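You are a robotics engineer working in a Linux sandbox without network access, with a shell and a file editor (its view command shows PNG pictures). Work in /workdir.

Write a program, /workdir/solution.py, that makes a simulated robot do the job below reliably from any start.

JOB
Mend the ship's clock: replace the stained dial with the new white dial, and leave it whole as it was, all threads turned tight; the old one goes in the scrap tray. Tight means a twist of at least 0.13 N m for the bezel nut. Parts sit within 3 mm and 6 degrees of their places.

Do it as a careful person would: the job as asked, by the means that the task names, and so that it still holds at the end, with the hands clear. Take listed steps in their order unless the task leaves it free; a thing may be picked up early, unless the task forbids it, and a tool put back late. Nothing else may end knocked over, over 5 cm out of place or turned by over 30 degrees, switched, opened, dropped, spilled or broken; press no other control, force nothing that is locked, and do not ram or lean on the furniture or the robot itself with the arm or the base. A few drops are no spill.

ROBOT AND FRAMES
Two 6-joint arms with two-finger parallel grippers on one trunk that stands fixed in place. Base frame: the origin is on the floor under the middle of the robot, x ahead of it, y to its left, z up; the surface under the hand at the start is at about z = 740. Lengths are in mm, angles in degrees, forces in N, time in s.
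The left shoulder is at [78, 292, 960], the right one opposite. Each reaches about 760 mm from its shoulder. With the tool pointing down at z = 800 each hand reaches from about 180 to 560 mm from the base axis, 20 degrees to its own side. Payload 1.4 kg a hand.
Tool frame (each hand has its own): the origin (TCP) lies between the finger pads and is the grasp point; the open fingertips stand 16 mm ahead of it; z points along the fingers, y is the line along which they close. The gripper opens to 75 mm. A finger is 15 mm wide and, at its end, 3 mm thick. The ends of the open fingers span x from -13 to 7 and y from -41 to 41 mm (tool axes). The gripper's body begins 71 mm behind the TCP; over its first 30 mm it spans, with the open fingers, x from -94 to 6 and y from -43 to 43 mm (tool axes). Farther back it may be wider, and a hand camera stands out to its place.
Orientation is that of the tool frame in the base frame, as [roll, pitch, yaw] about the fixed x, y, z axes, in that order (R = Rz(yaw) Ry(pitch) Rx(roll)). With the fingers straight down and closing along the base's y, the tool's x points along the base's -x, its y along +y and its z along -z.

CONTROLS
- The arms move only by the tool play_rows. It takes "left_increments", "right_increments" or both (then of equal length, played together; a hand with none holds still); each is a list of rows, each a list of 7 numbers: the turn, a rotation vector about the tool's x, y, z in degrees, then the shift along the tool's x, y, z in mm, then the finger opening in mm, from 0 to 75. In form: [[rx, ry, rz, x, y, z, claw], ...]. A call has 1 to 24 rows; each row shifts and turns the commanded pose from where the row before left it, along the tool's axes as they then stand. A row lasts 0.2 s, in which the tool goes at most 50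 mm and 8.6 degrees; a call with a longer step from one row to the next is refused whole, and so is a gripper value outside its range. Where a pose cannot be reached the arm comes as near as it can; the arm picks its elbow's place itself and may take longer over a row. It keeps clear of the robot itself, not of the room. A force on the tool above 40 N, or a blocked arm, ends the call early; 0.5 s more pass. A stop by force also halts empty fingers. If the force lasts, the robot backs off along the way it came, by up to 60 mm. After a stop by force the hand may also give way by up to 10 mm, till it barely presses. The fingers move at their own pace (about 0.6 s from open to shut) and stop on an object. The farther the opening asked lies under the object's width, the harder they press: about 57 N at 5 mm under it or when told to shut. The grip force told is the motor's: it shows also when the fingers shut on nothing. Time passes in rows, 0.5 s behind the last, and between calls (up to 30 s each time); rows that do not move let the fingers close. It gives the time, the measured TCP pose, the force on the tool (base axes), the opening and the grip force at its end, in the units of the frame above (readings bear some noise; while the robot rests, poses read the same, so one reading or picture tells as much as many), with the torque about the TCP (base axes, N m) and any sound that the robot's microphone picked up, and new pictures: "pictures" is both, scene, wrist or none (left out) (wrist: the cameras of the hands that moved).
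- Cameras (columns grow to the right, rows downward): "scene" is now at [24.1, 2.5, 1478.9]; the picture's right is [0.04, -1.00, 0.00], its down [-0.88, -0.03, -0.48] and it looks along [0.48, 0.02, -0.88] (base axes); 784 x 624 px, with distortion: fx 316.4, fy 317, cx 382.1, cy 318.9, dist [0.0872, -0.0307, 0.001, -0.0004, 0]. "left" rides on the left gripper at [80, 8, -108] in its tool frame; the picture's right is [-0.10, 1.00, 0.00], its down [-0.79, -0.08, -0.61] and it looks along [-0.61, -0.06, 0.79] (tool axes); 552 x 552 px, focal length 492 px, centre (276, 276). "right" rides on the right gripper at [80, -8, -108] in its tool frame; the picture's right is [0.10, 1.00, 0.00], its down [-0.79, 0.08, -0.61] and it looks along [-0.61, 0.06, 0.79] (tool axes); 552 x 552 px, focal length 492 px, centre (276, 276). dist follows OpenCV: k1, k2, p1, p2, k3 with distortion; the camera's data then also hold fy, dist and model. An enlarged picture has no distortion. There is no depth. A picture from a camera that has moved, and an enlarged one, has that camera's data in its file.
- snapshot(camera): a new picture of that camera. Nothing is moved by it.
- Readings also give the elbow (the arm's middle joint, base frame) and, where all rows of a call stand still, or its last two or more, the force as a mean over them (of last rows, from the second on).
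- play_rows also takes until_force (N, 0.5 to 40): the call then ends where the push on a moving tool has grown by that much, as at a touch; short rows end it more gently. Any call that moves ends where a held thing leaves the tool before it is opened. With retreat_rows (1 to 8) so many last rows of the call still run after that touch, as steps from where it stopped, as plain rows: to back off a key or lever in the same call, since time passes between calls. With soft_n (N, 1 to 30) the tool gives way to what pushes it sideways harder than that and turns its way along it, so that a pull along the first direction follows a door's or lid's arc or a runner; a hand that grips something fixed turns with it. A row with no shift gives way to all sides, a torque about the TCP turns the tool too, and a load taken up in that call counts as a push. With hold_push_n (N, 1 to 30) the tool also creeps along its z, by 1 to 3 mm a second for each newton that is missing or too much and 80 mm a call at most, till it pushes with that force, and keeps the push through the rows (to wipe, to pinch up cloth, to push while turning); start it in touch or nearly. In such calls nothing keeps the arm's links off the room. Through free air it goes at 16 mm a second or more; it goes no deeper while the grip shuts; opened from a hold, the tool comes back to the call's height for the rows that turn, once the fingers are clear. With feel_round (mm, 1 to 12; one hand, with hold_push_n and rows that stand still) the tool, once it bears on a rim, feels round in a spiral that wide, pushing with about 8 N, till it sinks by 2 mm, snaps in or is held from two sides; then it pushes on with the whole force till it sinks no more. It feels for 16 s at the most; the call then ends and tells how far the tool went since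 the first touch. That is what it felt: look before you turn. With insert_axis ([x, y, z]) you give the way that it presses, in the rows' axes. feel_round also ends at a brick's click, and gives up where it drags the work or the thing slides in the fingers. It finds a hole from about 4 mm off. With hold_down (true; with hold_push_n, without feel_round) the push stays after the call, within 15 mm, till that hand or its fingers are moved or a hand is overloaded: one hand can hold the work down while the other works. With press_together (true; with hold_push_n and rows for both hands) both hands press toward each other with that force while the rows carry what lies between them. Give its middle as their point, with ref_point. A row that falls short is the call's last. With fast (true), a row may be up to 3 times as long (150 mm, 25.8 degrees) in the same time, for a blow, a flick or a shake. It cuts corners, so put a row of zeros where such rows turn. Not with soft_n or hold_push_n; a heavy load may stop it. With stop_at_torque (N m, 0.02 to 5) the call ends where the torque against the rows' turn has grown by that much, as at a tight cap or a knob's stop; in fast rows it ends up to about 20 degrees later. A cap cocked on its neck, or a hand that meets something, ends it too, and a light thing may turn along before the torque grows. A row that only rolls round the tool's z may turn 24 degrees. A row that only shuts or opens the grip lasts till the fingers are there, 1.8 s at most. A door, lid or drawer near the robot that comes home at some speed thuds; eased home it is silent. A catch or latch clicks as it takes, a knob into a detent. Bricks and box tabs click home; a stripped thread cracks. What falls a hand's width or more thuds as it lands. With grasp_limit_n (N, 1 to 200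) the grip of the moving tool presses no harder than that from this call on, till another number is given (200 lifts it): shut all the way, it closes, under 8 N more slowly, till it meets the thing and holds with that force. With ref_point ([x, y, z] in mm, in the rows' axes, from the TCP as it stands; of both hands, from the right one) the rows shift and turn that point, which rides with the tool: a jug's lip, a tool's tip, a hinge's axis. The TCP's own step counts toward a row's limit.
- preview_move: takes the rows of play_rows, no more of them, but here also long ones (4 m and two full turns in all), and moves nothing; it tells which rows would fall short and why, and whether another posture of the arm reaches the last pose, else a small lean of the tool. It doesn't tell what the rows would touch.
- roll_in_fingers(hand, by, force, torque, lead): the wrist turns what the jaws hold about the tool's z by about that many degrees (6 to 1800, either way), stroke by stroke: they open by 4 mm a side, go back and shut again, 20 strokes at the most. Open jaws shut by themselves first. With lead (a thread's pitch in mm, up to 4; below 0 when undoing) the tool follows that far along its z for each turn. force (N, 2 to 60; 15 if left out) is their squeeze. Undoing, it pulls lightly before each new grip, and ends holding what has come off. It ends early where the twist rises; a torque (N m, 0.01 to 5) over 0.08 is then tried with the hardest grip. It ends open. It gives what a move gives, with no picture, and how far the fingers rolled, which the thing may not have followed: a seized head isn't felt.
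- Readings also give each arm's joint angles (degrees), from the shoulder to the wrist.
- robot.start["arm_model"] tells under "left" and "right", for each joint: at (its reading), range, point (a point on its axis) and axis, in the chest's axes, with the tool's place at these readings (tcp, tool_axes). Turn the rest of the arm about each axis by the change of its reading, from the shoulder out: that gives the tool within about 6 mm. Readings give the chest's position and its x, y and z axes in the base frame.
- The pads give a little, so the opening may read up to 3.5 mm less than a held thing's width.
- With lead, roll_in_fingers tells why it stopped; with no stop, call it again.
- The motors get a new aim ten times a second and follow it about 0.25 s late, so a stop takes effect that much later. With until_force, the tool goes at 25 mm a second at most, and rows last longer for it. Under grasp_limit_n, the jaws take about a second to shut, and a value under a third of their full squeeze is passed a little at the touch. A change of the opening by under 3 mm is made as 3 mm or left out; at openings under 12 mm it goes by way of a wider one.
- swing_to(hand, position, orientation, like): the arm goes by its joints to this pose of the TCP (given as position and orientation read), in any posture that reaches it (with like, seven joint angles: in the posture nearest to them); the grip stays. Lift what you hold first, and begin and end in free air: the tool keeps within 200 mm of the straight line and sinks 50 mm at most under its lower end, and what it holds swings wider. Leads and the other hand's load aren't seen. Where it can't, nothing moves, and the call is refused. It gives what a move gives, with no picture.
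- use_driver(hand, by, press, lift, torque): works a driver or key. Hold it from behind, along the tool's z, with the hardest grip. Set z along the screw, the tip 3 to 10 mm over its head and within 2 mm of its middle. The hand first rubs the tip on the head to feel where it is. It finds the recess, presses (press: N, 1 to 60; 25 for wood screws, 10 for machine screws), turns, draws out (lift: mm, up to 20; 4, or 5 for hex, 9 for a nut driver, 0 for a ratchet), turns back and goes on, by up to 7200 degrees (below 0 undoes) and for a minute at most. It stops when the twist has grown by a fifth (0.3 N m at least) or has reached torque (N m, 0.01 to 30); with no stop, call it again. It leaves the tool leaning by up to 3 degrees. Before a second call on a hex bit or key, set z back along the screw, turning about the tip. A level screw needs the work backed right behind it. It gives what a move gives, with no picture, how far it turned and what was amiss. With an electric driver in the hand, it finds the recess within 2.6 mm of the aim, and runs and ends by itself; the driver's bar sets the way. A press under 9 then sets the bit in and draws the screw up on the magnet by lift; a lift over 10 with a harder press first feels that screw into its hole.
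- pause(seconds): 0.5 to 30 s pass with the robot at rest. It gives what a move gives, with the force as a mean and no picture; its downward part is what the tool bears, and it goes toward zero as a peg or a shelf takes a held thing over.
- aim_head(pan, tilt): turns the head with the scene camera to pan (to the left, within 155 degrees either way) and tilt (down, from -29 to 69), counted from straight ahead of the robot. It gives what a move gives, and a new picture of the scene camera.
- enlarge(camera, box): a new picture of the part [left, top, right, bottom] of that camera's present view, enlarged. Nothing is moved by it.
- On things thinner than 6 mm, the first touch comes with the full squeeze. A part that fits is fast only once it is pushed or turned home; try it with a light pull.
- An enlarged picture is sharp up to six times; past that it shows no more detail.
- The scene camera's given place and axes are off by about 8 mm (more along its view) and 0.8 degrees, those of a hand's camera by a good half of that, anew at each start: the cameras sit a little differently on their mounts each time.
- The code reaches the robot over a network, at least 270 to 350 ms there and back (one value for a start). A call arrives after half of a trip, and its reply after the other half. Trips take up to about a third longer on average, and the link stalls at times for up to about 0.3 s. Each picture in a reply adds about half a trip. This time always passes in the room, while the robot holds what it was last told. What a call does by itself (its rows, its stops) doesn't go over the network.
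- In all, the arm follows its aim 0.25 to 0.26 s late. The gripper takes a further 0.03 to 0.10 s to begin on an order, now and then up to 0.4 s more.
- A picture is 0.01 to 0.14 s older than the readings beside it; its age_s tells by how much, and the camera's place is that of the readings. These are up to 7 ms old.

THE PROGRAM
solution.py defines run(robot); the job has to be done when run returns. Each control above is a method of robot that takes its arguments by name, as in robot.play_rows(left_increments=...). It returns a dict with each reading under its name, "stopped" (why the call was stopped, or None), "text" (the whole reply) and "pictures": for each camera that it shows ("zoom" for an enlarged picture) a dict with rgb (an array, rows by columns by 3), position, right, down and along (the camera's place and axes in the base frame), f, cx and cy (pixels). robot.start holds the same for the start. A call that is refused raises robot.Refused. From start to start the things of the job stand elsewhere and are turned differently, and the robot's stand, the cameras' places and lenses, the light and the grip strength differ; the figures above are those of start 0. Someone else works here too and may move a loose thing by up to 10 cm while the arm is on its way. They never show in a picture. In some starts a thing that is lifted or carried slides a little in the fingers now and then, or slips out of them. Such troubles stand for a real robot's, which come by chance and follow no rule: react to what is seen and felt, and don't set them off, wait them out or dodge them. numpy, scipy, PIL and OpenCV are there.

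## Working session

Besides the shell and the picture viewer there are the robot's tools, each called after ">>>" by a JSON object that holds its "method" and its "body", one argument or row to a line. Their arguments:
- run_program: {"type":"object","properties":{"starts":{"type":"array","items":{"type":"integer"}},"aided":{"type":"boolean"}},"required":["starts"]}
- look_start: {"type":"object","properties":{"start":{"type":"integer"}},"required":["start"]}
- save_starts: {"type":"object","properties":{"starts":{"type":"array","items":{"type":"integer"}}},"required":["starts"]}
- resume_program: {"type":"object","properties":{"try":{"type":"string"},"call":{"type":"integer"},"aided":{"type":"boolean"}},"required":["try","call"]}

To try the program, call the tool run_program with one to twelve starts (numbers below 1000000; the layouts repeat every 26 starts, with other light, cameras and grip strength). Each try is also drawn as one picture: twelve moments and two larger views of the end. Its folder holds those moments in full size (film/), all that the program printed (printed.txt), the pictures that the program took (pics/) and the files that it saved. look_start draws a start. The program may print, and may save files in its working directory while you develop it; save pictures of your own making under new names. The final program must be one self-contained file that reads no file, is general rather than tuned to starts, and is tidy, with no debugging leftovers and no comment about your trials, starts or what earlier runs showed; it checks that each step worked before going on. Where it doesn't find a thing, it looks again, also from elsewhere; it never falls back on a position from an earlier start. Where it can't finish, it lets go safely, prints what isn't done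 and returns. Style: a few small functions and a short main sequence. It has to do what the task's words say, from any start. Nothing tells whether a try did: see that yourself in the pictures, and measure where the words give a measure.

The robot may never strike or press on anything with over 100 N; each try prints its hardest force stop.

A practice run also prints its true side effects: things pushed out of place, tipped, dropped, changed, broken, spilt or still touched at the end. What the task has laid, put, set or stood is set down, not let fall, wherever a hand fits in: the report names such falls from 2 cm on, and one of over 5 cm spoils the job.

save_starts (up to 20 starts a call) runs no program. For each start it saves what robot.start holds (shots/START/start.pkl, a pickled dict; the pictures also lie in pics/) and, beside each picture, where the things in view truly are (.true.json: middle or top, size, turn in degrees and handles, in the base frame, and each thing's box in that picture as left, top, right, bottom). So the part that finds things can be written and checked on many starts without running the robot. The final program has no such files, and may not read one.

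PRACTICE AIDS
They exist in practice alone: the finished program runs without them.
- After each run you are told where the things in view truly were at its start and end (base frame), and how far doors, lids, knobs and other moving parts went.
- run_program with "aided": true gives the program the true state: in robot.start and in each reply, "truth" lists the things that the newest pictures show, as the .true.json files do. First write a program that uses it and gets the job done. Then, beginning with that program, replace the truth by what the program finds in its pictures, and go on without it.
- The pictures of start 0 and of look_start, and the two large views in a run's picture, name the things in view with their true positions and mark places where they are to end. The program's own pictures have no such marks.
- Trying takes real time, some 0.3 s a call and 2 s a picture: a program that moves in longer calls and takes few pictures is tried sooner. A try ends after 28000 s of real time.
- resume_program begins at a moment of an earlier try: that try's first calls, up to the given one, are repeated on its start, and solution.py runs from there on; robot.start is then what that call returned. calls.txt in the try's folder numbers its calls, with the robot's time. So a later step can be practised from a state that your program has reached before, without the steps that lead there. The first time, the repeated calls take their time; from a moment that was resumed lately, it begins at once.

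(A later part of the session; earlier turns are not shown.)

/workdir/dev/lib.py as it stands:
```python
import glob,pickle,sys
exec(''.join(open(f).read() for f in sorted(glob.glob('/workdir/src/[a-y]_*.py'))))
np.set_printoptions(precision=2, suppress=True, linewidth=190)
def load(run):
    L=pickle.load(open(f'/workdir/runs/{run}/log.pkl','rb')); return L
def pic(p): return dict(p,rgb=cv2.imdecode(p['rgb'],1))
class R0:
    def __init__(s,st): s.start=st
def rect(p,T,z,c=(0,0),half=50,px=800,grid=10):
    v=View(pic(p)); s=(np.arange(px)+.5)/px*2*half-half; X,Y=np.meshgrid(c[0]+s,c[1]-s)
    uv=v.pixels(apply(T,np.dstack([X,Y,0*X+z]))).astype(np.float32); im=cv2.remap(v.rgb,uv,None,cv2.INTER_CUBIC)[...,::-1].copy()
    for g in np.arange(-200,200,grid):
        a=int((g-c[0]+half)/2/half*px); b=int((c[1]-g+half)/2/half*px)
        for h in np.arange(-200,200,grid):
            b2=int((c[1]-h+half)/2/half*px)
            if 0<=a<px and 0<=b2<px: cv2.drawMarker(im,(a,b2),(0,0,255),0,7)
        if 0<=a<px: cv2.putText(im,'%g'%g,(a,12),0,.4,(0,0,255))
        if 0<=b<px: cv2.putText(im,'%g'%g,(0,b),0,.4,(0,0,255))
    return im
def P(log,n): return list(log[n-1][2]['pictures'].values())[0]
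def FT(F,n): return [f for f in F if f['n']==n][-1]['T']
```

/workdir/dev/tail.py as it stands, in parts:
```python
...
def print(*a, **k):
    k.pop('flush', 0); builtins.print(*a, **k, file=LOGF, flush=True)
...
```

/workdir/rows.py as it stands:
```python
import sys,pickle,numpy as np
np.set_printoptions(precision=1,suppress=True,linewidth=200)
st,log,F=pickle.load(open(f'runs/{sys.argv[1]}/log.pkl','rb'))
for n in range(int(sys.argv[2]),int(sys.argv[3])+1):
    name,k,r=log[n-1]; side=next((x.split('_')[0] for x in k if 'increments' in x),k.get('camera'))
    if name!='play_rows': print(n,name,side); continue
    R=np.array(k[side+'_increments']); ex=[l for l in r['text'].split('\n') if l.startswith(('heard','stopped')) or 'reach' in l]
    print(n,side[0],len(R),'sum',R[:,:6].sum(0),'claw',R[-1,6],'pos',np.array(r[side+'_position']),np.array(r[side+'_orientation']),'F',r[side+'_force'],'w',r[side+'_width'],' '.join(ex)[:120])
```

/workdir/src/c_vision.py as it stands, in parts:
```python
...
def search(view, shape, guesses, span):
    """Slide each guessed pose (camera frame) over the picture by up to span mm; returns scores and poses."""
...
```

```bash
cd /workdir && for k in 9 15; do echo == $k; awk '/STEP 4/{f=1} f' runs/025_start$k/log.txt | grep -v "fit@" | head -42 | cut -c1-190; done
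```

```text
== 9
[120 368s 1418r] STEP 4 take_off minute hand
[127 382s 1459r] take minute hand rel[-0.24 -1.34  0.    0.    0.   -0.  ] h=0.0 tip [398.21  43.99  57.46] head -28.5 z [-0.08 -0.04] aim-read [ 1.72 -0.45 -3.48] F [2.87, -1.84, 0.77] T [-
[128 384s 1478r]   lift rows 7 [-1.62 -0.82  1.54  0.16  0.38  0.07] h=1.5 F [-1.2, 1.9, -9.3]
[129 388s 1513r]   lift rows 17 [-1.51 -0.79  1.76  0.31  0.65  0.23] h=1.8 F [-0.8, -0.5, -9.5]
[130 393s 1543r]   lift rows 17 [-1.54 -0.87  2.05  0.31  0.65  0.35] h=2.1 F [0.3, -1.2, -10.9]
[131 397s 1570r]   lift rows 17 [-1.74 -0.19  2.18  0.42  0.74 -0.09] h=2.2 F [1.4, -0.4, -11.6]
[132 401s 1602r]   lift rows 17 [-4.32  1.29  2.48  0.88  1.69 -0.27] h=2.5 F [-4.0, 1.3, -14.6]
[133 406s 1635r]   lift rows 17 [-3.83  1.05  3.27  0.78  1.71 -0.41] h=3.3 F [0.6, -0.9, -15.1]
[134 410s 1667r]   lift rows 17 [-3.26  1.58  3.78  0.88  1.69 -0.41] h=3.8 F [0.5, 0.2, -15.4]
[135 414s 1701r]   lift rows 17 [-2.78  1.64  8.09  0.9   1.79 -0.21] h=8.1 F [2.0, -1.3, -16.2]
take_off: the minute hand does not come up
[143 427s 1777r] gauge minute hand -> [-0.01  0.07  0.08 -0.13 -0.06 -0.19] tip [396.3   47.06 145.08] head -36.9 z [ 4.14 -3.31] aim-read [ 3.39 -1.35 -4.58] F [-1.68, 1.51, -0.9] T [0.03, 
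[143 427s 1777r] SEEK minute hand [399.19  45.36 796.  ] yaw -20 tilt 0 home [('minute hand', [418, 42, 800], -50, 0)]
[150 440s 1817r] take minute hand rel[-0.01  0.05 -0.    0.    0.    0.  ] h=-0.0 tip [398.69  45.54  58.23] head -9.8 z [-0.16 -0.13] aim-read [ 1.41 -1.72 -4.51] F [-1.38, 0.87, 0.71] T [0
[151 442s 1831r]   lift rows 7 [-0.83  0.34  1.62  0.06  0.22 -0.08] h=1.6 F [-2.0, 1.1, -9.2]
[152 446s 1859r]   lift rows 17 [-0.56  1.37  1.85  0.44  0.39 -0.12] h=1.9 F [-1.4, 1.2, -10.0]
[153 451s 1884r]   lift rows 17 [-1.06  1.88  2.18  0.6   0.63 -0.21] h=2.2 F [0.2, -0.5, -11.2]
[154 455s 1908r]   lift rows 17 [-1.22  1.91  2.49  0.64  0.94 -0.34] h=2.5 F [0.0, -1.0, -12.2]
[155 459s 1934r]   lift rows 17 [-1.54  2.98  2.92  0.93  1.   -0.46] h=2.9 F [4.0, -3.4, -12.8]
[156 464s 1952r]   lift rows 17 [-3.11  4.28  3.68  1.34  1.58 -0.56] h=3.7 F [0.0, -0.3, -15.4]
[157 468s 1967r]   lift rows 17 [-2.79  4.98  5.41  1.65  1.53 -0.23] h=5.4 F [7.0, -4.8, -16.5]
take_off: the minute hand does not come up
[165 480s 1997r] gauge minute hand -> [-0.17  0.05  0.14 -0.23 -0.12 -0.17] tip [397.93  48.07 142.15] head -37.4 z [ 4.38 -3.22] aim-read [ 0.86 -3.16 -0.88] F [-4.12, 2.38, -1.09] T [-0.03
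[165 480s 1997r] SEEK minute hand [398.5   46.15 796.  ] yaw -20 tilt 0 home [('minute hand', [418, 49, 800], -49, 0)]
[173 499s 2022r] take minute hand rel[ 0.03  0.16 -0.   -0.    0.   -0.  ] h=-0.0 tip [402.38  55.22  60.48] head -29.5 z [-0.3  -0.34] aim-read [-3.19  0.82 -3.65] F [-0.54, -0.56, 0.34] T 
[174 502s 2029r]   lift rows 7 [-0.33 -0.99  1.22 -1.3   0.74  0.43] h=1.2 F [-4.2, -2.9, -6.6]
[175 506s 2042r]   lift rows 17 [ 1.72 -1.72  1.78 -1.7   0.2   0.37] h=1.8 F [2.5, 2.6, -6.5]
[176 510s 2056r]   lift rows 17 [ 2.06 -1.7   1.9  -1.92  0.13  0.43] h=1.9 F [-1.7, -0.7, -8.1]
[177 515s 2069r]   lift rows 17 [ 2.31 -1.74  2.32 -2.12  0.16  0.53] h=2.3 F [2.5, 3.5, -9.0]
[178 519s 2085r]   lift rows 17 [ 2.52 -1.85  1.96 -2.62  0.15  0.54] h=2.0 F [-11.1, -7.8, -11.2]
[179 523s 2099r]   lift rows 17 [ 2.68 -1.92  2.77 -2.64  0.05  0.44] h=2.8 F [-2.5, -0.3, -12.8]
[180 528s 2113r]   lift rows 17 [ 3.01 -2.91  3.3  -3.05  0.02  0.5 ] h=3.3 F [-1.7, 0.9, -13.1]
[181 532s 2128r]   lift rows 17 [ 3.23 -4.04  3.74 -3.55  0.02  0.29] h=3.7 F [2.1, 4.0, -13.2]
[182 536s 2143r]   lift rows 17 [ 3.93 -6.68  3.8  -4.31 -0.25  0.1 ] h=3.9 F [3.6, 3.4, -12.9]
take_off: the minute hand does not come up
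[191 554s 2180r] gauge minute hand -> [ 0.02  0.07  0.46 -0.09 -0.05 -0.12] tip [404.96  59.12 142.6 ] head -35.5 z [ 4.5  -3.18] aim-read [-0.55 -3.31 -2.72] F [-3.13, 2.87, -1.15] T [0.02,
[191 554s 2180r] SEEK minute hand [402.99  53.96 796.  ] yaw -20 tilt 0 home [('minute hand', [419, 42, 800], -50, 0)]
[198 567s 2197r] take minute hand rel[-0.08 -0.43  0.01  0.    0.   -0.  ] h=0.0 tip [402.57  53.75  61.24] head -29.6 z [ 6.32 -4.49] aim-read [-0.84 -3.79 -4.04] F [-1.94, 1.56, 1.31] T [0
[199 569s 2204r]   lift rows 7 [-2.57  0.43  1.46  0.18  0.48 -0.05] h=1.5 F [-0.3, -0.4, -9.6]
[200 574s 2218r]   lift rows 17 [-4.2   1.03  1.81  0.37  1.06 -0.12] h=1.8 F [1.0, -0.9, -10.0]
[201 578s 2233r]   lift rows 17 [-8.52  3.26  2.33  0.76  2.22 -0.45] h=2.3 F [0.1, -0.3, -10.2]
[202 582s 2247r]   lift rows 17 [-9.96  4.06  2.58  0.96  2.8  -0.64] h=2.6 F [2.1, -2.3, -10.7]
== 15
[143 409s 1498r] STEP 4 take_off minute hand
[151 426s 1546r] take minute hand rel[-0.02 -0.14 -0.   -0.    0.    0.  ] h=-0.0 tip [325.36   3.11  60.32] head -57.1 z [0.07 0.1 ] aim-read [-0.64  0.46 -2.31] F [1.54, -1.66, 1.28] T [0.
[152 428s 1558r]   lift rows 6 [-1.09 -0.26  0.82 -0.05  0.31 -0.06] h=0.8 F [-2.9, 3.7, -9.8]
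[153 432s 1586r]   lift rows 17 [-1.27 -0.57  0.98 -0.08  0.92  0.13] h=1.0 F [0.6, -0.9, -10.2]
[154 436s 1617r]   lift rows 17 [-1.3  -0.53  1.13 -0.06  1.11  0.16] h=1.1 F [-0.9, -0.2, -11.5]
[155 440s 1646r]   lift rows 17 [-1.66 -0.05  1.59  0.08  1.4   0.11] h=1.6 F [1.8, -0.9, -13.8]
[156 444s 1675r]   lift rows 17 [-1.69 -0.48  1.86 -0.1   1.43 -0.09] h=1.9 F [-2.3, 1.8, -13.3]
[157 449s 1700r]   lift rows 17 [-1.54 -1.39  3.2  -0.38  1.57 -0.11] h=3.2 F [1.2, -0.8, -15.5]
[158 453s 1728r]   lift rows 17 [-1.46 -1.43  5.86 -0.36  1.77 -0.01] h=5.9 F [-1.0, -0.1, -15.5]
take_off: the minute hand does not come up
[166 464s 1789r] gauge minute hand -> [ 0.12 -0.03  0.2  -0.07 -0.27  0.02] tip [323.55   4.29 139.72] head -48.1 z [ 3.24 -3.99] aim-read [ 1.16 -0.91 -0.29] F [-2.17, 2.52, -0.11] T [-0.03
[166 464s 1789r] SEEK minute hand [325.05   3.85 796.  ] yaw -48 tilt 0 home [('minute hand', [325, -7, 800], -76, 0)]
[173 476s 1825r] take minute hand rel[-0.07  0.39 -0.    0.    0.    0.  ] h=-0.0 tip [325.23   4.18  60.25] head -37.7 z [-0.11 -0.2 ] aim-read [-1.76  0.16 -2.6 ] F [0.75, -0.8, 0.96] T [0
[174 478s 1836r]   lift rows 6 [-1.15  0.4   1.07 -0.01  1.02 -0.  ] h=1.1 F [-3.2, 1.8, -8.7]
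[175 483s 1862r]   lift rows 17 [-1.21  0.98  1.28  0.11  1.05 -0.22] h=1.3 F [2.7, -2.1, -9.8]
[176 487s 1887r]   lift rows 17 [-1.19  1.12  1.28  0.11  1.05 -0.35] h=1.3 F [0.9, -1.4, -11.4]
[177 491s 1915r]   lift rows 17 [-1.59  0.85  1.31  0.05  1.34 -0.27] h=1.3 F [-1.0, 0.4, -12.8]
[178 495s 1937r]   lift rows 17 [-1.9   2.08  2.01  0.42  1.52 -0.29] h=2.0 F [-0.4, 0.2, -14.1]
[179 500s 1951r]   lift rows 17 [-2.75  3.24  2.59  0.77  1.8  -0.32] h=2.6 F [0.1, -0.4, -15.6]
[180 504s 1963r]   lift rows 17 [-2.05  2.21  6.15  0.53  1.85  0.01] h=6.1 F [-1.6, 1.6, -15.6]
take_off: the minute hand does not come up
[188 515s 1991r] gauge minute hand -> [ 0.16 -0.02  0.27 -0.15 -0.02  0.  ] tip [322.9    2.52 139.23] head -48.7 z [ 3.51 -4.11] aim-read [ 1.24  1.11 -0.05] F [-2.4, 2.78, -0.72] T [0.0, -
[188 515s 1991r] SEEK minute hand [325.16   3.85 796.  ] yaw -47 tilt 0 home [('minute hand', [329, -6, 800], -75, 0)]
[196 533s 2014r] take minute hand rel[-0.05 -0.27 -0.   -0.   -0.   -0.  ] h=-0.0 tip [325.28   3.18  58.88] head -237.1 z [ 0.46 -0.19] aim-read [-0.73  0.41 -0.49] F [0.22, 0.74, 0.48] T [
[197 536s 2020r]   lift rows 6 [-0.43 -1.72  1.66 -0.47  0.24  0.28] h=1.7 F [-1.3, -1.5, -9.5]
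[198 540s 2033r]   lift rows 17 [-2.09 -2.66  2.27 -1.1   0.71  0.52] h=2.3 F [1.2, 1.1, -9.9]
[199 544s 2045r]   lift rows 17 [-2.34 -4.28  2.53 -1.59  0.81  0.45] h=2.5 F [-0.5, -1.1, -12.3]
[200 548s 2057r]   lift rows 17 [-2.74 -5.53  3.08 -2.07  0.91  0.35] h=3.1 F [1.1, 1.3, -13.0]
[201 552s 2071r]   lift rows 17 [-3.8  -9.36  4.01 -3.    1.31  0.24] h=4.0 F [1.1, 1.4, -14.2]
[202 557s 2085r]   lift rows 17 [ -4.15 -11.1    4.9   -3.48   1.4   -0.05] h=4.9 F [-0.4, -0.8, -15.7]
take_off: the minute hand does not come up
[211 574s 2117r] gauge minute hand -> [ 0.05  0.    0.36 -0.24 -0.36 -0.01] tip [326.63   5.5  140.69] head -47.8 z [ 3.46 -3.91] aim-read [-1.12 -0.49 -1.13] F [-2.27, 2.95, -0.77] T [0.01,
[211 574s 2117r] SEEK minute hand [324.37   3.94 796.  ] yaw -47 tilt 0 home [('minute hand', [318, -11, 800], -77, 0)]
[219 592s 2141r] take minute hand rel[-0.03  0.19  0.    0.    0.   -0.  ] h=0.0 tip [316.57  -2.93  61.94] head -38.8 z [0.65 0.54] aim-read [-0.85  1.58 -0.92] F [-0.09, 0.33, 0.71] T [0.0
[220 594s 2147r]   lift rows 6 [ 2.26 -2.58  1.57 -0.62 -0.69 -0.06] h=1.9 F [-1.9, -0.4, -10.4]
[221 598s 2159r]   lift rows 17 [ 4.71 -5.39  2.   -1.63 -1.45 -0.26] h=2.6 F [-1.5, -0.4, -11.8]
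[222 603s 2170r]   lift rows 17 [ 6.25 -7.49  2.48 -2.18 -1.91 -0.13] h=3.3 F [0.0, 1.4, -12.6]
[223 607s 2182r]   lift rows 17 [ 7.85 -9.91  2.87 -2.73 -2.39 -0.3 ] h=3.9 F [-0.2, 0.2, -13.8]
[224 611s 2194r]   lift rows 17 [  9.11 -12.93   3.29  -3.29  -2.76  -0.26] h=4.5 F [0.1, -0.7, -15.1]
[225 615s 2205r]   lift rows 17 [  9.8  -16.14   5.03  -4.16  -2.96  -0.05] h=6.3 F [-1.2, 0.8, -15.8]
take_off: the minute hand does not come up
[233 629s 2233r] gauge minute hand -> [ 0.07 -0.23  0.29  1.47  0.06 -0.29] tip [314.33  -2.66 145.95] head 49.3 z [3.71 4.66] aim-read [ 0.42 -0.39 -2.45] F [-2.62, -2.7, -1.32] T [0.02, -0
```

```bash
cd /workdir && cat > pull.py <<'E'
import re,sys,glob
for run in sorted(glob.glob('runs/%s_start*'%sys.argv[1])):
    try: L=open(run+'/log.txt').read().split('\n')
    except: continue
    step=None; out={}; prev=None
    for i,l in enumerate(L):
        m=re.search(r'STEP (\d+) (\w+) (\w+)',l)
        if m: step=m.group(2)[:2]+m.group(3)[0] if m.group(3) in('minute','hour') else None
        if not step: continue
        m=re.search(r'(lift|press) rows (\d+) .*h=(\S+) F \[.*, (\S+)\]',l)
        if m and ((m.group(1)=='lift')==(step[:2]=='ta')):
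            out.setdefault(step,[]).append(('R' if m.group(2)=='24' or int(m.group(2))>21 else '')+'%.0f'%abs(float(m.group(4))))
        if 'heard' in l and ('pop' in l or 'snap' in l): out.setdefault(step,[]).append('*')
    print(run[5:],' | '.join(k+' '+' '.join(v[:22]) for k,v in out.items()))
E
python pull.py '02[0145]'
```

```text
020_start0 tam * | tah * | inh 6 10 13 * 18 | inm 7 10 * 14
020_start11 tam * * * | tah * | inh 9 12 16 * 19 | inm 6 11 * 14
020_start16 tam * | tah * | inh 7 7 10 11 14 17 * 19 | inm 5 8 11 15 * 14
020_start3 tam * | tah * | inh 5 8 * 10 | inm 7 10 13 15 18 21 25 26 31 31 6 10 12 15 18 19 25 25 30 31 5 8
020_start6 tam * | tah * | inh 4 8 8 13 * 15 | inm * 12
020_start8 tam * | tah *
021_start1 tam 7 8 8 * 1 | tah * 2 0 | inh 6 8 11 13 15 16 * 20 | inm 3 6 8 12 14 16 18 21 23 25 4 8 9 11 13 16 20 21 23 26 4 8
021_start17 tam * 1 | tah 6 * 1 | inh 2 5 8 10 12 15 15 18 20 22 5 7 10 11 15 17 20 21 23 * 27 * | inm 3 7 10 13 15 19 20 22 24 * 28 * 5 8 * 10
021_start3 
021_start4 tam * 2 | tah * 1 0 | inh 8 9 12 15 18 * 21 | inm 8 12 16 18 * 20
021_start6 tam * 1 | tah * 1 0 | inh 3 4 8 10 13 15 * 17 | inm 7 * 11
021_start8 tam 10 * 0 | tah 10 10 * 0 | inh 7 10 14 17 * 20 | inm 6 9 13 15 20 * 21
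024_start0 
024_start11 
024_start20 
025_start10 
025_start12 tam 10 10 9 9 11 12 * 0 | tah * 1 | inh 5 9 12 * 14 | inm 6 11 12 14 19 * 20
025_start13 tam 7 7 8 11 10 12 12 15 15 9 7 8 9 10 11 14 14 16 8 8 8 10
025_start14 tam * 2 | tah 9 8 12 * R0 | inh 6 8 14 17 * 20 | inm 6 12 * 17
025_start15 tam 10 10 12 14 13 16 16 9 10 11 13 14 16 16 10 10 12 13 14 16 10 12
025_start18 tam * 1 | tah * 1 1 | inh 5 9 13 15 20 23 * 26 | inm 6 * 9
025_start19 tam 8 9 11 11 14 13 15 8 9 10 13 14 14 17 15 8 8 11 9 12 12 14
025_start2 tam * 2 0 | tah * 2 0
025_start22 tam 11 11 12 13 15 16 16 11 11 11 14 14 16 8 8 10 11 11 13 15 14 9
025_start24 tam * 1 | tah 13 15 14 13 13 14 14 13 12 * 0
025_start5 tam 9 9 10 * 0 | tah * 2 1 | inh 6 11 * 12 | inm 5 10 14 * 18
025_start9 tam 9 10 11 12 15 15 15 16 9 10 11 12 13 15 16 7 6 8 9 11 13 13
```

```bash
cd /workdir && awk '/STEP 5/{f=1} f' runs/025_start24/log.txt | grep -v "fit@" | head -62 | cut -c1-230
```

```text
[131 372s 1366r] STEP 5 take_off hour hand
[138 385s 1415r]   touch tip [327.47 118.42  54.91] head 31.6 z [-1.59  0.54] aim-read [  8.13  -7.52 -20.93] F [-2.6, 2.6, 13.1] T [0.05, -0.03, 0.03] w 22.1 0.0
take_off: the fingers do not get down beside the hour hand
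[145 396s 1457r] gauge hour hand -> [-0.21  0.1   0.42 -0.28  0.46 -0.23] tip [337.13 115.49 144.17] head -33.8 z [ 4.7  -3.09] aim-read [-2.87  0.52 -2.97] F [-2.6, 1.67, -0.49] T [-0.04, -0.03, 0.03] w 74.9 0.0
[145 396s 1457r] SEEK hour hand [334.13 115.36 787.  ] yaw 42 tilt 0 home [('hour hand', [353, 121, 792], -103, 0)]
[152 410s 1508r]   touch tip [334.18 115.56  45.18] head 52.0 z [ 0.16 -0.03] aim-read [-2.72  0.41 -9.17] F [-0.7, 0.7, 5.5] T [0.15, 0.0, -0.01] w 23.4 0.4
[153 411s 1521r] take hour hand rel[ 0.04 -0.21 -0.43  0.    0.    0.  ] h=-0.4 tip [334.11 115.03  45.29] head 51.9 z [-0.12 -0.21] aim-read [-2.92  0.61 -9.27] F [-0.31, 0.56, 5.3] T [0.19, 0.08, 0.04] w 10.9 50.0
[154 413s 1542r]   lift rows 8 [ 1.81  5.67  3.05  1.73 -0.62  0.08] h=3.3 F [-1.8, 0.8, -12.9]
[155 418s 1580r]   lift rows 17 [ 4.01  8.39  4.31  2.82 -1.01 -0.19] h=4.8 F [-0.5, 0.0, -14.8]
[156 422s 1613r]   lift rows 17 [ 4.21  8.72  4.32  2.84 -1.12 -0.06] h=4.8 F [0.0, 0.0, -14.0]
[157 426s 1648r]   lift rows 17 [ 3.86  8.6   4.39  2.73 -1.03 -0.19] h=4.8 F [-0.1, -0.1, -13.4]
[158 430s 1682r]   lift rows 17 [ 4.72  9.17  4.78  2.96 -1.18 -0.3 ] h=5.3 F [1.0, 0.1, -13.1]
[159 435s 1716r]   lift rows 17 [ 4.45  9.65  4.37  2.94 -1.08 -0.3 ] h=4.8 F [-0.6, -0.4, -14.4]
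[160 439s 1755r]   lift rows 17 [ 5.26  9.81  4.66  3.27 -1.23 -0.14] h=5.2 F [-2.2, 0.3, -13.8]
[161 443s 1789r]   lift rows 17 [ 5.5   9.87  4.35  3.19 -1.35 -0.2 ] h=4.9 F [-1.4, 0.4, -12.9]
[162 447s 1822r]   lift rows 17 [ 5.83  9.93  4.16  3.21 -1.43 -0.38] h=4.8 F [0.3, -0.4, -12.5]
take_off: the hour hand does not come up
[170 460s 1882r] gauge hour hand -> [-0.22  0.16 -0.32 -0.31  0.37 -0.54] tip [335.52 113.84 143.01] head -34.4 z [ 4.76 -3.  ] aim-read [-2.01  1.62 -1.5 ] F [-2.65, 0.99, -0.81] T [-0.05, -0.04, 0.0] w 74.9 0.1
[170 460s 1882r] SEEK hour hand [333.86 116.64 787.  ] yaw 39 tilt 0 home [('hour hand', [351, 133, 792], -105, 0)]
[177 476s 1926r]   touch tip [333.6  116.01  45.02] head -130.6 z [ 0.06 -0.02] aim-read [-6.4  -0.24 -7.09] F [-0.3, 0.8, 4.0] T [0.06, 0.05, -0.03] w 23.1 0.0
[178 477s 1936r] take hour hand rel[-0.11  0.61 -0.58  0.   -0.   -0.  ] h=-0.6 tip [332.91 116.62  45.16] head -130.6 z [-0.01  0.05] aim-read [-5.8  -0.94 -7.19] F [0.08, -0.06, 4.55] T [0.0, -0.01, -0.03] w 11.2 50.1
   [179 play_rows] heard: pop
[179 479s 1947r]   lift rows 7 [ 1.13 -1.72 20.44  0.08  0.37 -0.46] h=20.4 F [-0.2, 0.1, -0.4]
[179 479s 1947r] lift hour hand rel[ 1.13 -1.72 20.44  0.08  0.37 -0.46] h=20.4 tip [335.34 115.6   66.18] head -131.1 z [-0.35 -0.13] aim-read [-3.11  0.2   0.85] F [-0.2, 0.1, -0.4] T [-0.04, 0.02, 0.01] w 11.2 49.6
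[185 491s 1976r] release hour hand
[186 491s 1977r] DONE [('clock case', [348, 124, 783], -105, 0), ('hour hand', [245, 91, 744], -59, 0)] [230.4   71.33 740.58  -0.55   0.64  85.42]
[186 491s 1977r] STEP 6 scrap stained dial
[193 510s 2007r] take stained dial rel[-0.14  0.08 -0.    0.   -0.   -0.  ] h=-0.0 tip [301.06  83.71  48.56] head -45.3 z [ 5.69 -5.88] aim-read [-5.55 -1.49 -1.21] F [0.53, 0.47, 1.54] T [-0.05, 0.04, 0.09] w 2.1 50.1
[194 512s 2012r]   lift rows 6 [-2.47  0.57 17.79 -0.74  0.38 -0.4 ] h=18.4 F [-1.7, 0.1, -0.3]
[195 516s 2020r]   lift rows 20 [-2.21  1.03 38.48 -0.65  0.33 -0.32] h=39.0 F [0.4, 0.2, -1.6]
[195 516s 2020r] lift stained dial rel[-2.21  1.03 38.48 -0.65  0.33 -0.32] h=39.0 tip [302.39  85.59  87.06] head -45.6 z [ 5.13 -5.42] aim-read [-1.79 -2.02  1.39] F [0.4, 0.2, -1.6] T [-0.04, 0.0, 0.02] w 2.1 49.9
[198 520s 2031r] visit scrap tray -> True
[198 520s 2031r] SEEK scrap tray [560.5   34.82 738.87] yaw 45 tilt 0  [('scrap tray', [574, 34, 748], -45, 0)]
   [203 play_rows] left hand out of reach, approached as far as the arm can: row 3 (row 3: the arm can't take that pose from this posture; short by 5.0 mm and 0.0 degrees) | stops so far: 1, the hardest at 40 N | stopped in row 4 
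scrap: stopped in row 4 (left hand): the force on the tool passed its limit at 40 N (the readings are from after the stop); the commanded pose is now the measured one
   [204 play_rows] stops so far: 2, the hardest at 40 N | stopped in row 9 (left hand): the force on the tool passed its limit at 40 N (the readings are from after the stop); the commanded pose is now the measured one
   [205 play_rows] stops so far: 2, the hardest at 40 N
[206 541s 2071r] visit stained dial -> True
[206 541s 2071r] SEEK stained dial [570.38  33.88 742.23] yaw -176 tilt 1  [('stained dial', [576, 40, 749], -177, 0)]
   [207 play_rows] stops so far: 2, the hardest at 40 N
   [209 play_rows] stops so far: 2, the hardest at 40 N
   [211 play_rows] stops so far: 2, the hardest at 40 N
   [212 play_rows] stops so far: 2, the hardest at 40 N
   [213 play_rows] stops so far: 2, the hardest at 40 N
[213 559s 2098r] take stained dial rel[ 17.49 245.68 -43.5    0.51   0.18 -70.61] h=-43.1 tip [520.52  21.64   6.2 ] head -76.3 z [  4.41 -15.57] aim-read [ -2.93   1.53 -12.88] F [1.27, -0.26, 0.63] T [-0.03, 0.07, -0.03] w 2.1 5
   [214 play_rows] stops so far: 2, the hardest at 40 N
[214 561s 2102r]   lift rows 8 [ 16.7  243.18 -22.86  -0.05   0.02 -70.64] h=-22.8 F [-0.6, 0.0, -1.1]
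   [215 play_rows] stops so far: 2, the hardest at 40 N
[215 566s 2111r]   lift rows 21 [ 17.26 243.97   2.5    0.42   0.02 -70.38] h=2.8 F [1.0, -1.1, -0.1]
[215 566s 2111r] lift stained dial rel[ 17.26 243.97   2.5    0.42   0.02 -70.38] h=2.8 tip [518.99  22.15  52.34] head -76.1 z [  4.31 -15.58] aim-read [ 1.77 -0.22 -3.12] F [1.0, -1.1, -0.1] T [-0.01, 0.02, 0.04] w 2.1 50.4
   [217 play_rows] stops so far: 2, the hardest at 40 N
[218 570s 2122r] visit scrap tray -> False
   [219 play_rows] stops so far: 2, the hardest at 40 N
   [221 play_rows] stops so far: 2, the hardest at 40 N
[222 580s 2144r] visit scrap tray -> False
[222 580s 2144r] visit scrap tray -> False
   [223 play_rows] stops so far: 2, the hardest at 40 N
[224 583s 2152r] visit scrap tray -> False
   [225 play_rows] stops so far: 2, the hardest at 40 N
[226 586s 2159r] visit scrap tray -> False
   [227 play_rows] stops so far: 2, the hardest at 40 N
[228 590s 2167r] visit scrap tray -> True
```

```bash
cd /workdir && python rows.py 025_start24 196 206 | cut -c1-220; grep -E "^   \[20[345] " runs/025_start24/log.txt | cut -c1-420; python ov.py 025_start24 3 420 198 200 202 206 && cp tmp/a.png tmp/a0.png; awk '/\[228 /{f=1} f' runs/025_start24/log.txt | grep -v "stops so far" | head -40 | cut -c1-200
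```

```text
196 enlarge left
197 l 11 sum [  -4.2   -2.4  -16.9 -164.4  171.1  -27.5] claw 0.0 pos [525.7 120.1 899. ] [-178.3   13.1  152.3] F [-7.2, 2.0, -2.9] w 2.1 
198 enlarge left
199 l 18 sum [ 12.8   1.4  86.7 -17.1  -1.1 108.1] claw 0.0 pos [544.5  48.7 810.3] [174.8  10.3  63.7] F [-9.0, 4.7, -0.9] w 2.1 
200 enlarge left
201 l 12 sum [-0.   0.4  0.   7.3 -1.9 39. ] claw 0.0 pos [536.6  53.8 768.4] [177.3  10.1  64. ] F [2.8, -3.1, 2.1] w 2.1 
202 l 6 sum [ 0.2  0.1 -0.   2.   4.1 -4.5] claw 14.0 pos [541.1  52.5 767.4] [177.2  10.1  64. ] F [1.1, -0.3, -0.1] w 14.3 
203 l 4 sum [ -0.1  -0.    0.1  -3.9   5.7 -20.4] claw 14.0 pos [550.1  46.3 779.6] [174.7  10.1  63.2] F [1.2, -0.9, 2.4] w 14.3 left hand out of reach, approached as far as the arm can: row 3 (row 3: the arm can't take
204 l 10 sum [ -0.2   0.   -0.1  -3.1   2.1 -24.8] claw 25.3 pos [543.4  50.1 769.6] [176.5  10.   63.3] F [3.9, -2.5, -1.1] w 25.2 stopped in row 9 (left hand): the force on the tool passed its limit at 40 N (the readin
205 l 19 sum [ -11.4   -1.4  -87.9  -20.7  -40.8 -135. ] claw 75.0 pos [507.2  66.6 909.9] [-177.8   13.9  152.4] F [1.9, -0.9, 0.3] w 74.9 
206 enlarge left
   [203 play_rows] left hand out of reach, approached as far as the arm can: row 3 (row 3: the arm can't take that pose from this posture; short by 5.0 mm and 0.0 degrees) | stops so far: 1, the hardest at 40 N | stopped in row 4 (left hand): the force on the tool passed its limit at 40 N (the readings are from after the stop); the commanded pose is now the measured one
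   [204 play_rows] stops so far: 2, the hardest at 40 N | stopped in row 9 (left hand): the force on the tool passed its limit at 40 N (the readings are from after the stop); the commanded pose is now the measured one
   [205 play_rows] stops so far: 2, the hardest at 40 N
[228 590s 2167r] visit scrap tray -> True
[228 590s 2167r] SEEK scrap tray [541.43  50.56 741.43] yaw 45 tilt 0  [('scrap tray', [574, 35, 748], -45, 0)]
      fit@230 q=0.70 n=162 [-0.   -0.15  0.11 -0.2  -0.01  0.37]
[233 602s 2188r] release stained dial
      fit@234 q=0.37 n=223 [-0.01 -1.69  0.56  3.69  0.11  0.55]
scrap: the stained dial is not in its place
      fit@237 q=0.55 n=275 [-0.03  4.04  0.53  6.66  0.48  0.27]
[237 608s 2197r] visit stained dial -> True
[237 608s 2197r] SEEK stained dial [547.32  52.48 746.66] yaw -157 tilt 1  [('stained dial', [554, 59, 756], -157, 8)]
      fit@239 q=0.41 n=260 [-0.01 -3.32  2.73  6.19 -0.19 -0.12]
scrap: the stained dial is not in its place
      fit@242 q=0.54 n=275 [-0.02 -1.24  0.28  5.67  0.34  0.41]
[242 622s 2214r] visit stained dial -> False
      fit@246 q=0.20 n=275 [  0.04 -38.68 -20.22  -9.91   0.27   0.59]
[246 630s 2227r] visit stained dial -> False
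      fit@248 q=0.24 n=267 [-0.03 28.02 39.83  8.03 -0.23 -0.38]
      fit@248 q=0.27 n=275 [  0.   -11.33  24.54 -27.86 -37.57  34.95]
      fit@248 q=0.27 n=275 [-0.   -0.38  0.33  0.09 -0.2  -0.19]
      fit@248 q=0.41 n=275 [-0.   21.76 18.18  9.69 35.73 -5.5 ]
      fit@248 q=0.39 n=275 [-0.    2.15 -0.7   2.99 -0.74  0.33]
      fit@248 q=0.38 n=236 [ -0.   -14.13  21.14   4.73 -29.73  37.37]
      fit@248 q=0.43 n=237 [-0.01 -1.21  2.06  0.64  0.19  0.17]
      fit@248 q=0.25 n=275 [  0.   -10.64  -2.5  -13.31 -36.22  35.5 ]
      fit@248 q=0.23 n=275 [ 0.    0.25 -0.08  0.58 -0.74 -0.74]
      fit@248 q=0.24 n=199 [  0.   -20.04  -6.51 -37.56  25.4   28.3 ]
      fit@248 q=0.26 n=192 [-0.   -3.15  0.49 -0.27  0.6   1.48]
      fit@248 q=0.20 n=246 [ -0.     2.83   5.69  30.86 -34.62   5.96]
      fit@248 q=0.20 n=244 [ 0.   -0.66  0.37 -0.45  0.12 -0.34]
      fit@248 q=0.22 n=275 [  0.   -17.29  28.08 -10.36 -36.75  36.48]
      fit@248 q=0.17 n=275 [-0.    1.29 -0.57  1.47  0.99 -0.16]
[248 633s 2258r] visit stained dial -> False
      fit@250 q=0.24 n=275 [  0.05 -37.89   5.52 -13.42   0.15   0.36]
[250 662s 2293r] visit stained dial -> False
      fit@252 q=0.22 n=275 [ -0.02  -9.41 -39.63   4.75  -0.22  -0.13]
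[252 665s 2297r] visit stained dial -> False
      fit@254 q=0.27 n=275 [ -0.06  18.59 -46.72  18.45  -0.4   -0.57]
[254 667s 2301r] visit stained dial -> False
      fit@256 q=0.28 n=275 [-0.06 42.87 -2.93 17.05 -0.15 -0.62]
[256 670s 2306r] visit stained dial -> False
      fit@259 q=0.31 n=275 [-0.06 10.57 43.24 17.3   0.52 -0.59]
```

View /workdir/runs/025_start24/film.png

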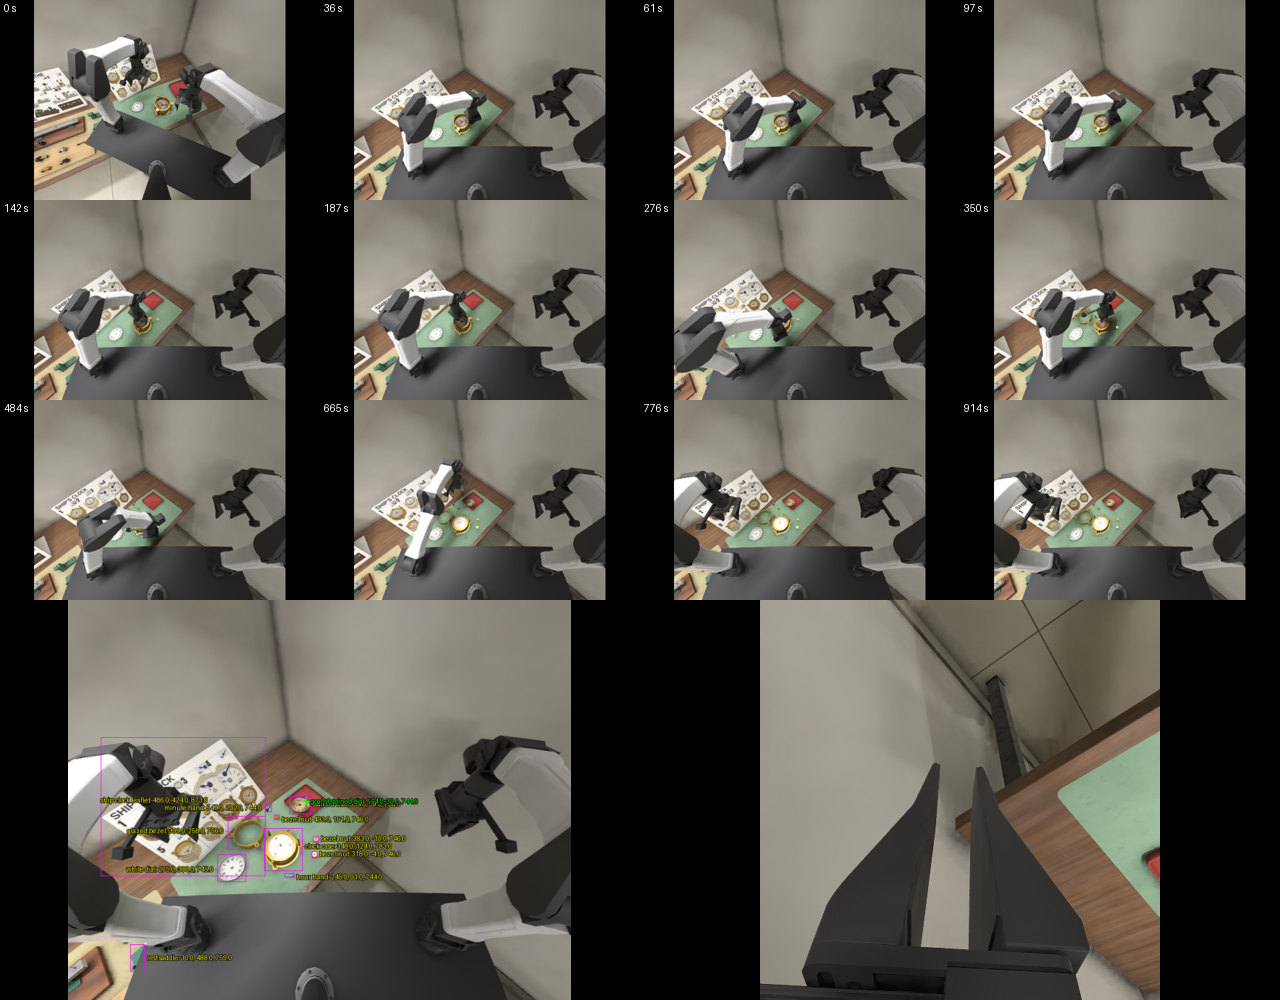

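```bash
cd /workdir && python ov.py 025_start24 3 420 198 218 222 224 226 228 && python - <<'E'
exec(open('dev/lib.py').read())
st,log,F=load('025_start24')
for n in (197,199,201,202,203,204,205,217): r=log[n-1][2]; print(n,r['left_joint angles'],r['left_position'],r['left_orientation'])
print(st['arm_model']['left']['range'])
E
grep -E "fit@(198|218|222|224|226|228) " runs/025_start24/log.txt; sed -n '/STEP 0/q;p' runs/025_start24/log.txt | tail -8 | cut -c1-200
```

```text
197 [20.6, 55.9, 0.0, 39.9, 71.4, 86.8, -6.9] [525.7, 120.1, 899.0] [-178.3, 13.1, 152.3]
199 [28.9, 72.8, 0.0, 27.2, 74.3, 80.0, -86.4] [544.5, 48.7, 810.3] [174.8, 10.3, 63.7]
201 [28.9, 73.5, 0.0, 35.1, 68.1, 80.1, -86.6] [536.6, 53.8, 768.4] [177.3, 10.1, 64.0]
202 [28.8, 76.7, 0.0, 29.0, 71.0, 80.1, -86.7] [541.1, 52.5, 767.4] [177.2, 10.1, 64.0]
203 [28.9, 77.0, 0.0, 25.8, 71.4, 80.2, -86.9] [550.1, 46.3, 779.6] [174.7, 10.1, 63.2]
204 [28.9, 76.9, 0.0, 28.0, 71.1, 80.1, -87.2] [543.4, 50.1, 769.6] [176.5, 10.0, 63.3]
205 [26.8, 57.5, 0.0, 34.4, 74.2, 87.6, -0.7] [507.2, 66.6, 909.9] [-177.8, 13.9, 152.4]
217 [20.5, 57.4, 0.0, 34.6, 74.1, 86.2, -7.2] [530.7, 118.4, 909.5] [-178.0, 14.2, 152.1]
[[-148.0, 173.0], [-88.0, 118.0], [0.0, 0.0], [2.0, 175.0], [-88.0, 88.0], [2.0, 178.0], [-118.0, 118.0]]
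      fit@198 q=0.83 n=212 [-0.91  3.11 -2.31 -1.13  0.01  0.03]
      fit@218 q=0.82 n=218 [ 0.2   5.04 -1.71  0.71 -0.34 -0.72]
      fit@222 q=0.85 n=210 [  0.28 -10.48  -3.06  -0.76  -0.01  -0.07]
      fit@224 q=0.40 n=206 [ -0.28 -55.56  -8.28 -15.64   0.52   0.23]
      fit@226 q=0.86 n=183 [ -0.04 -15.46 -45.79   3.23  -0.04  -0.6 ]
      fit@228 q=0.65 n=181 [ -0.05  20.93 -53.55   1.43   0.01  -0.12]
      fit@10 q=0.96 n=108 [-1.36  3.06 -0.29 -0.09  0.19  0.19]
      fit@11 q=0.87 n=1366 [-0.64  1.04 -0.17  0.75  0.09  0.65  1.67  0.73 -0.71]
      fit@13 q=1.00 n=244 [ 45.55 -12.25  -0.16]
      fit@13 q=1.00 n=244 [ 0. -0.  0.]
      fit@13 q=0.87 n=275 [ 1.18 -1.3  -2.2 ]
      fit@13 q=0.86 n=275 [ 1.2   0.02 -0.02]
[13 28s 67r] begun [ 334.39  115.01  740.     -0.     -0.   -102.71] [array([ 0.16,  0.87, -0.38,  3.31,  2.07, -0.06]), array([ 0.74,  0.24,  0.4 ,  1.78,  0.72, -1.04])]
[13 28s 67r] [('clock case', [351, 113, 783], -103, 0), ('white dial', [275, 308, 745], 41, 0)]
```

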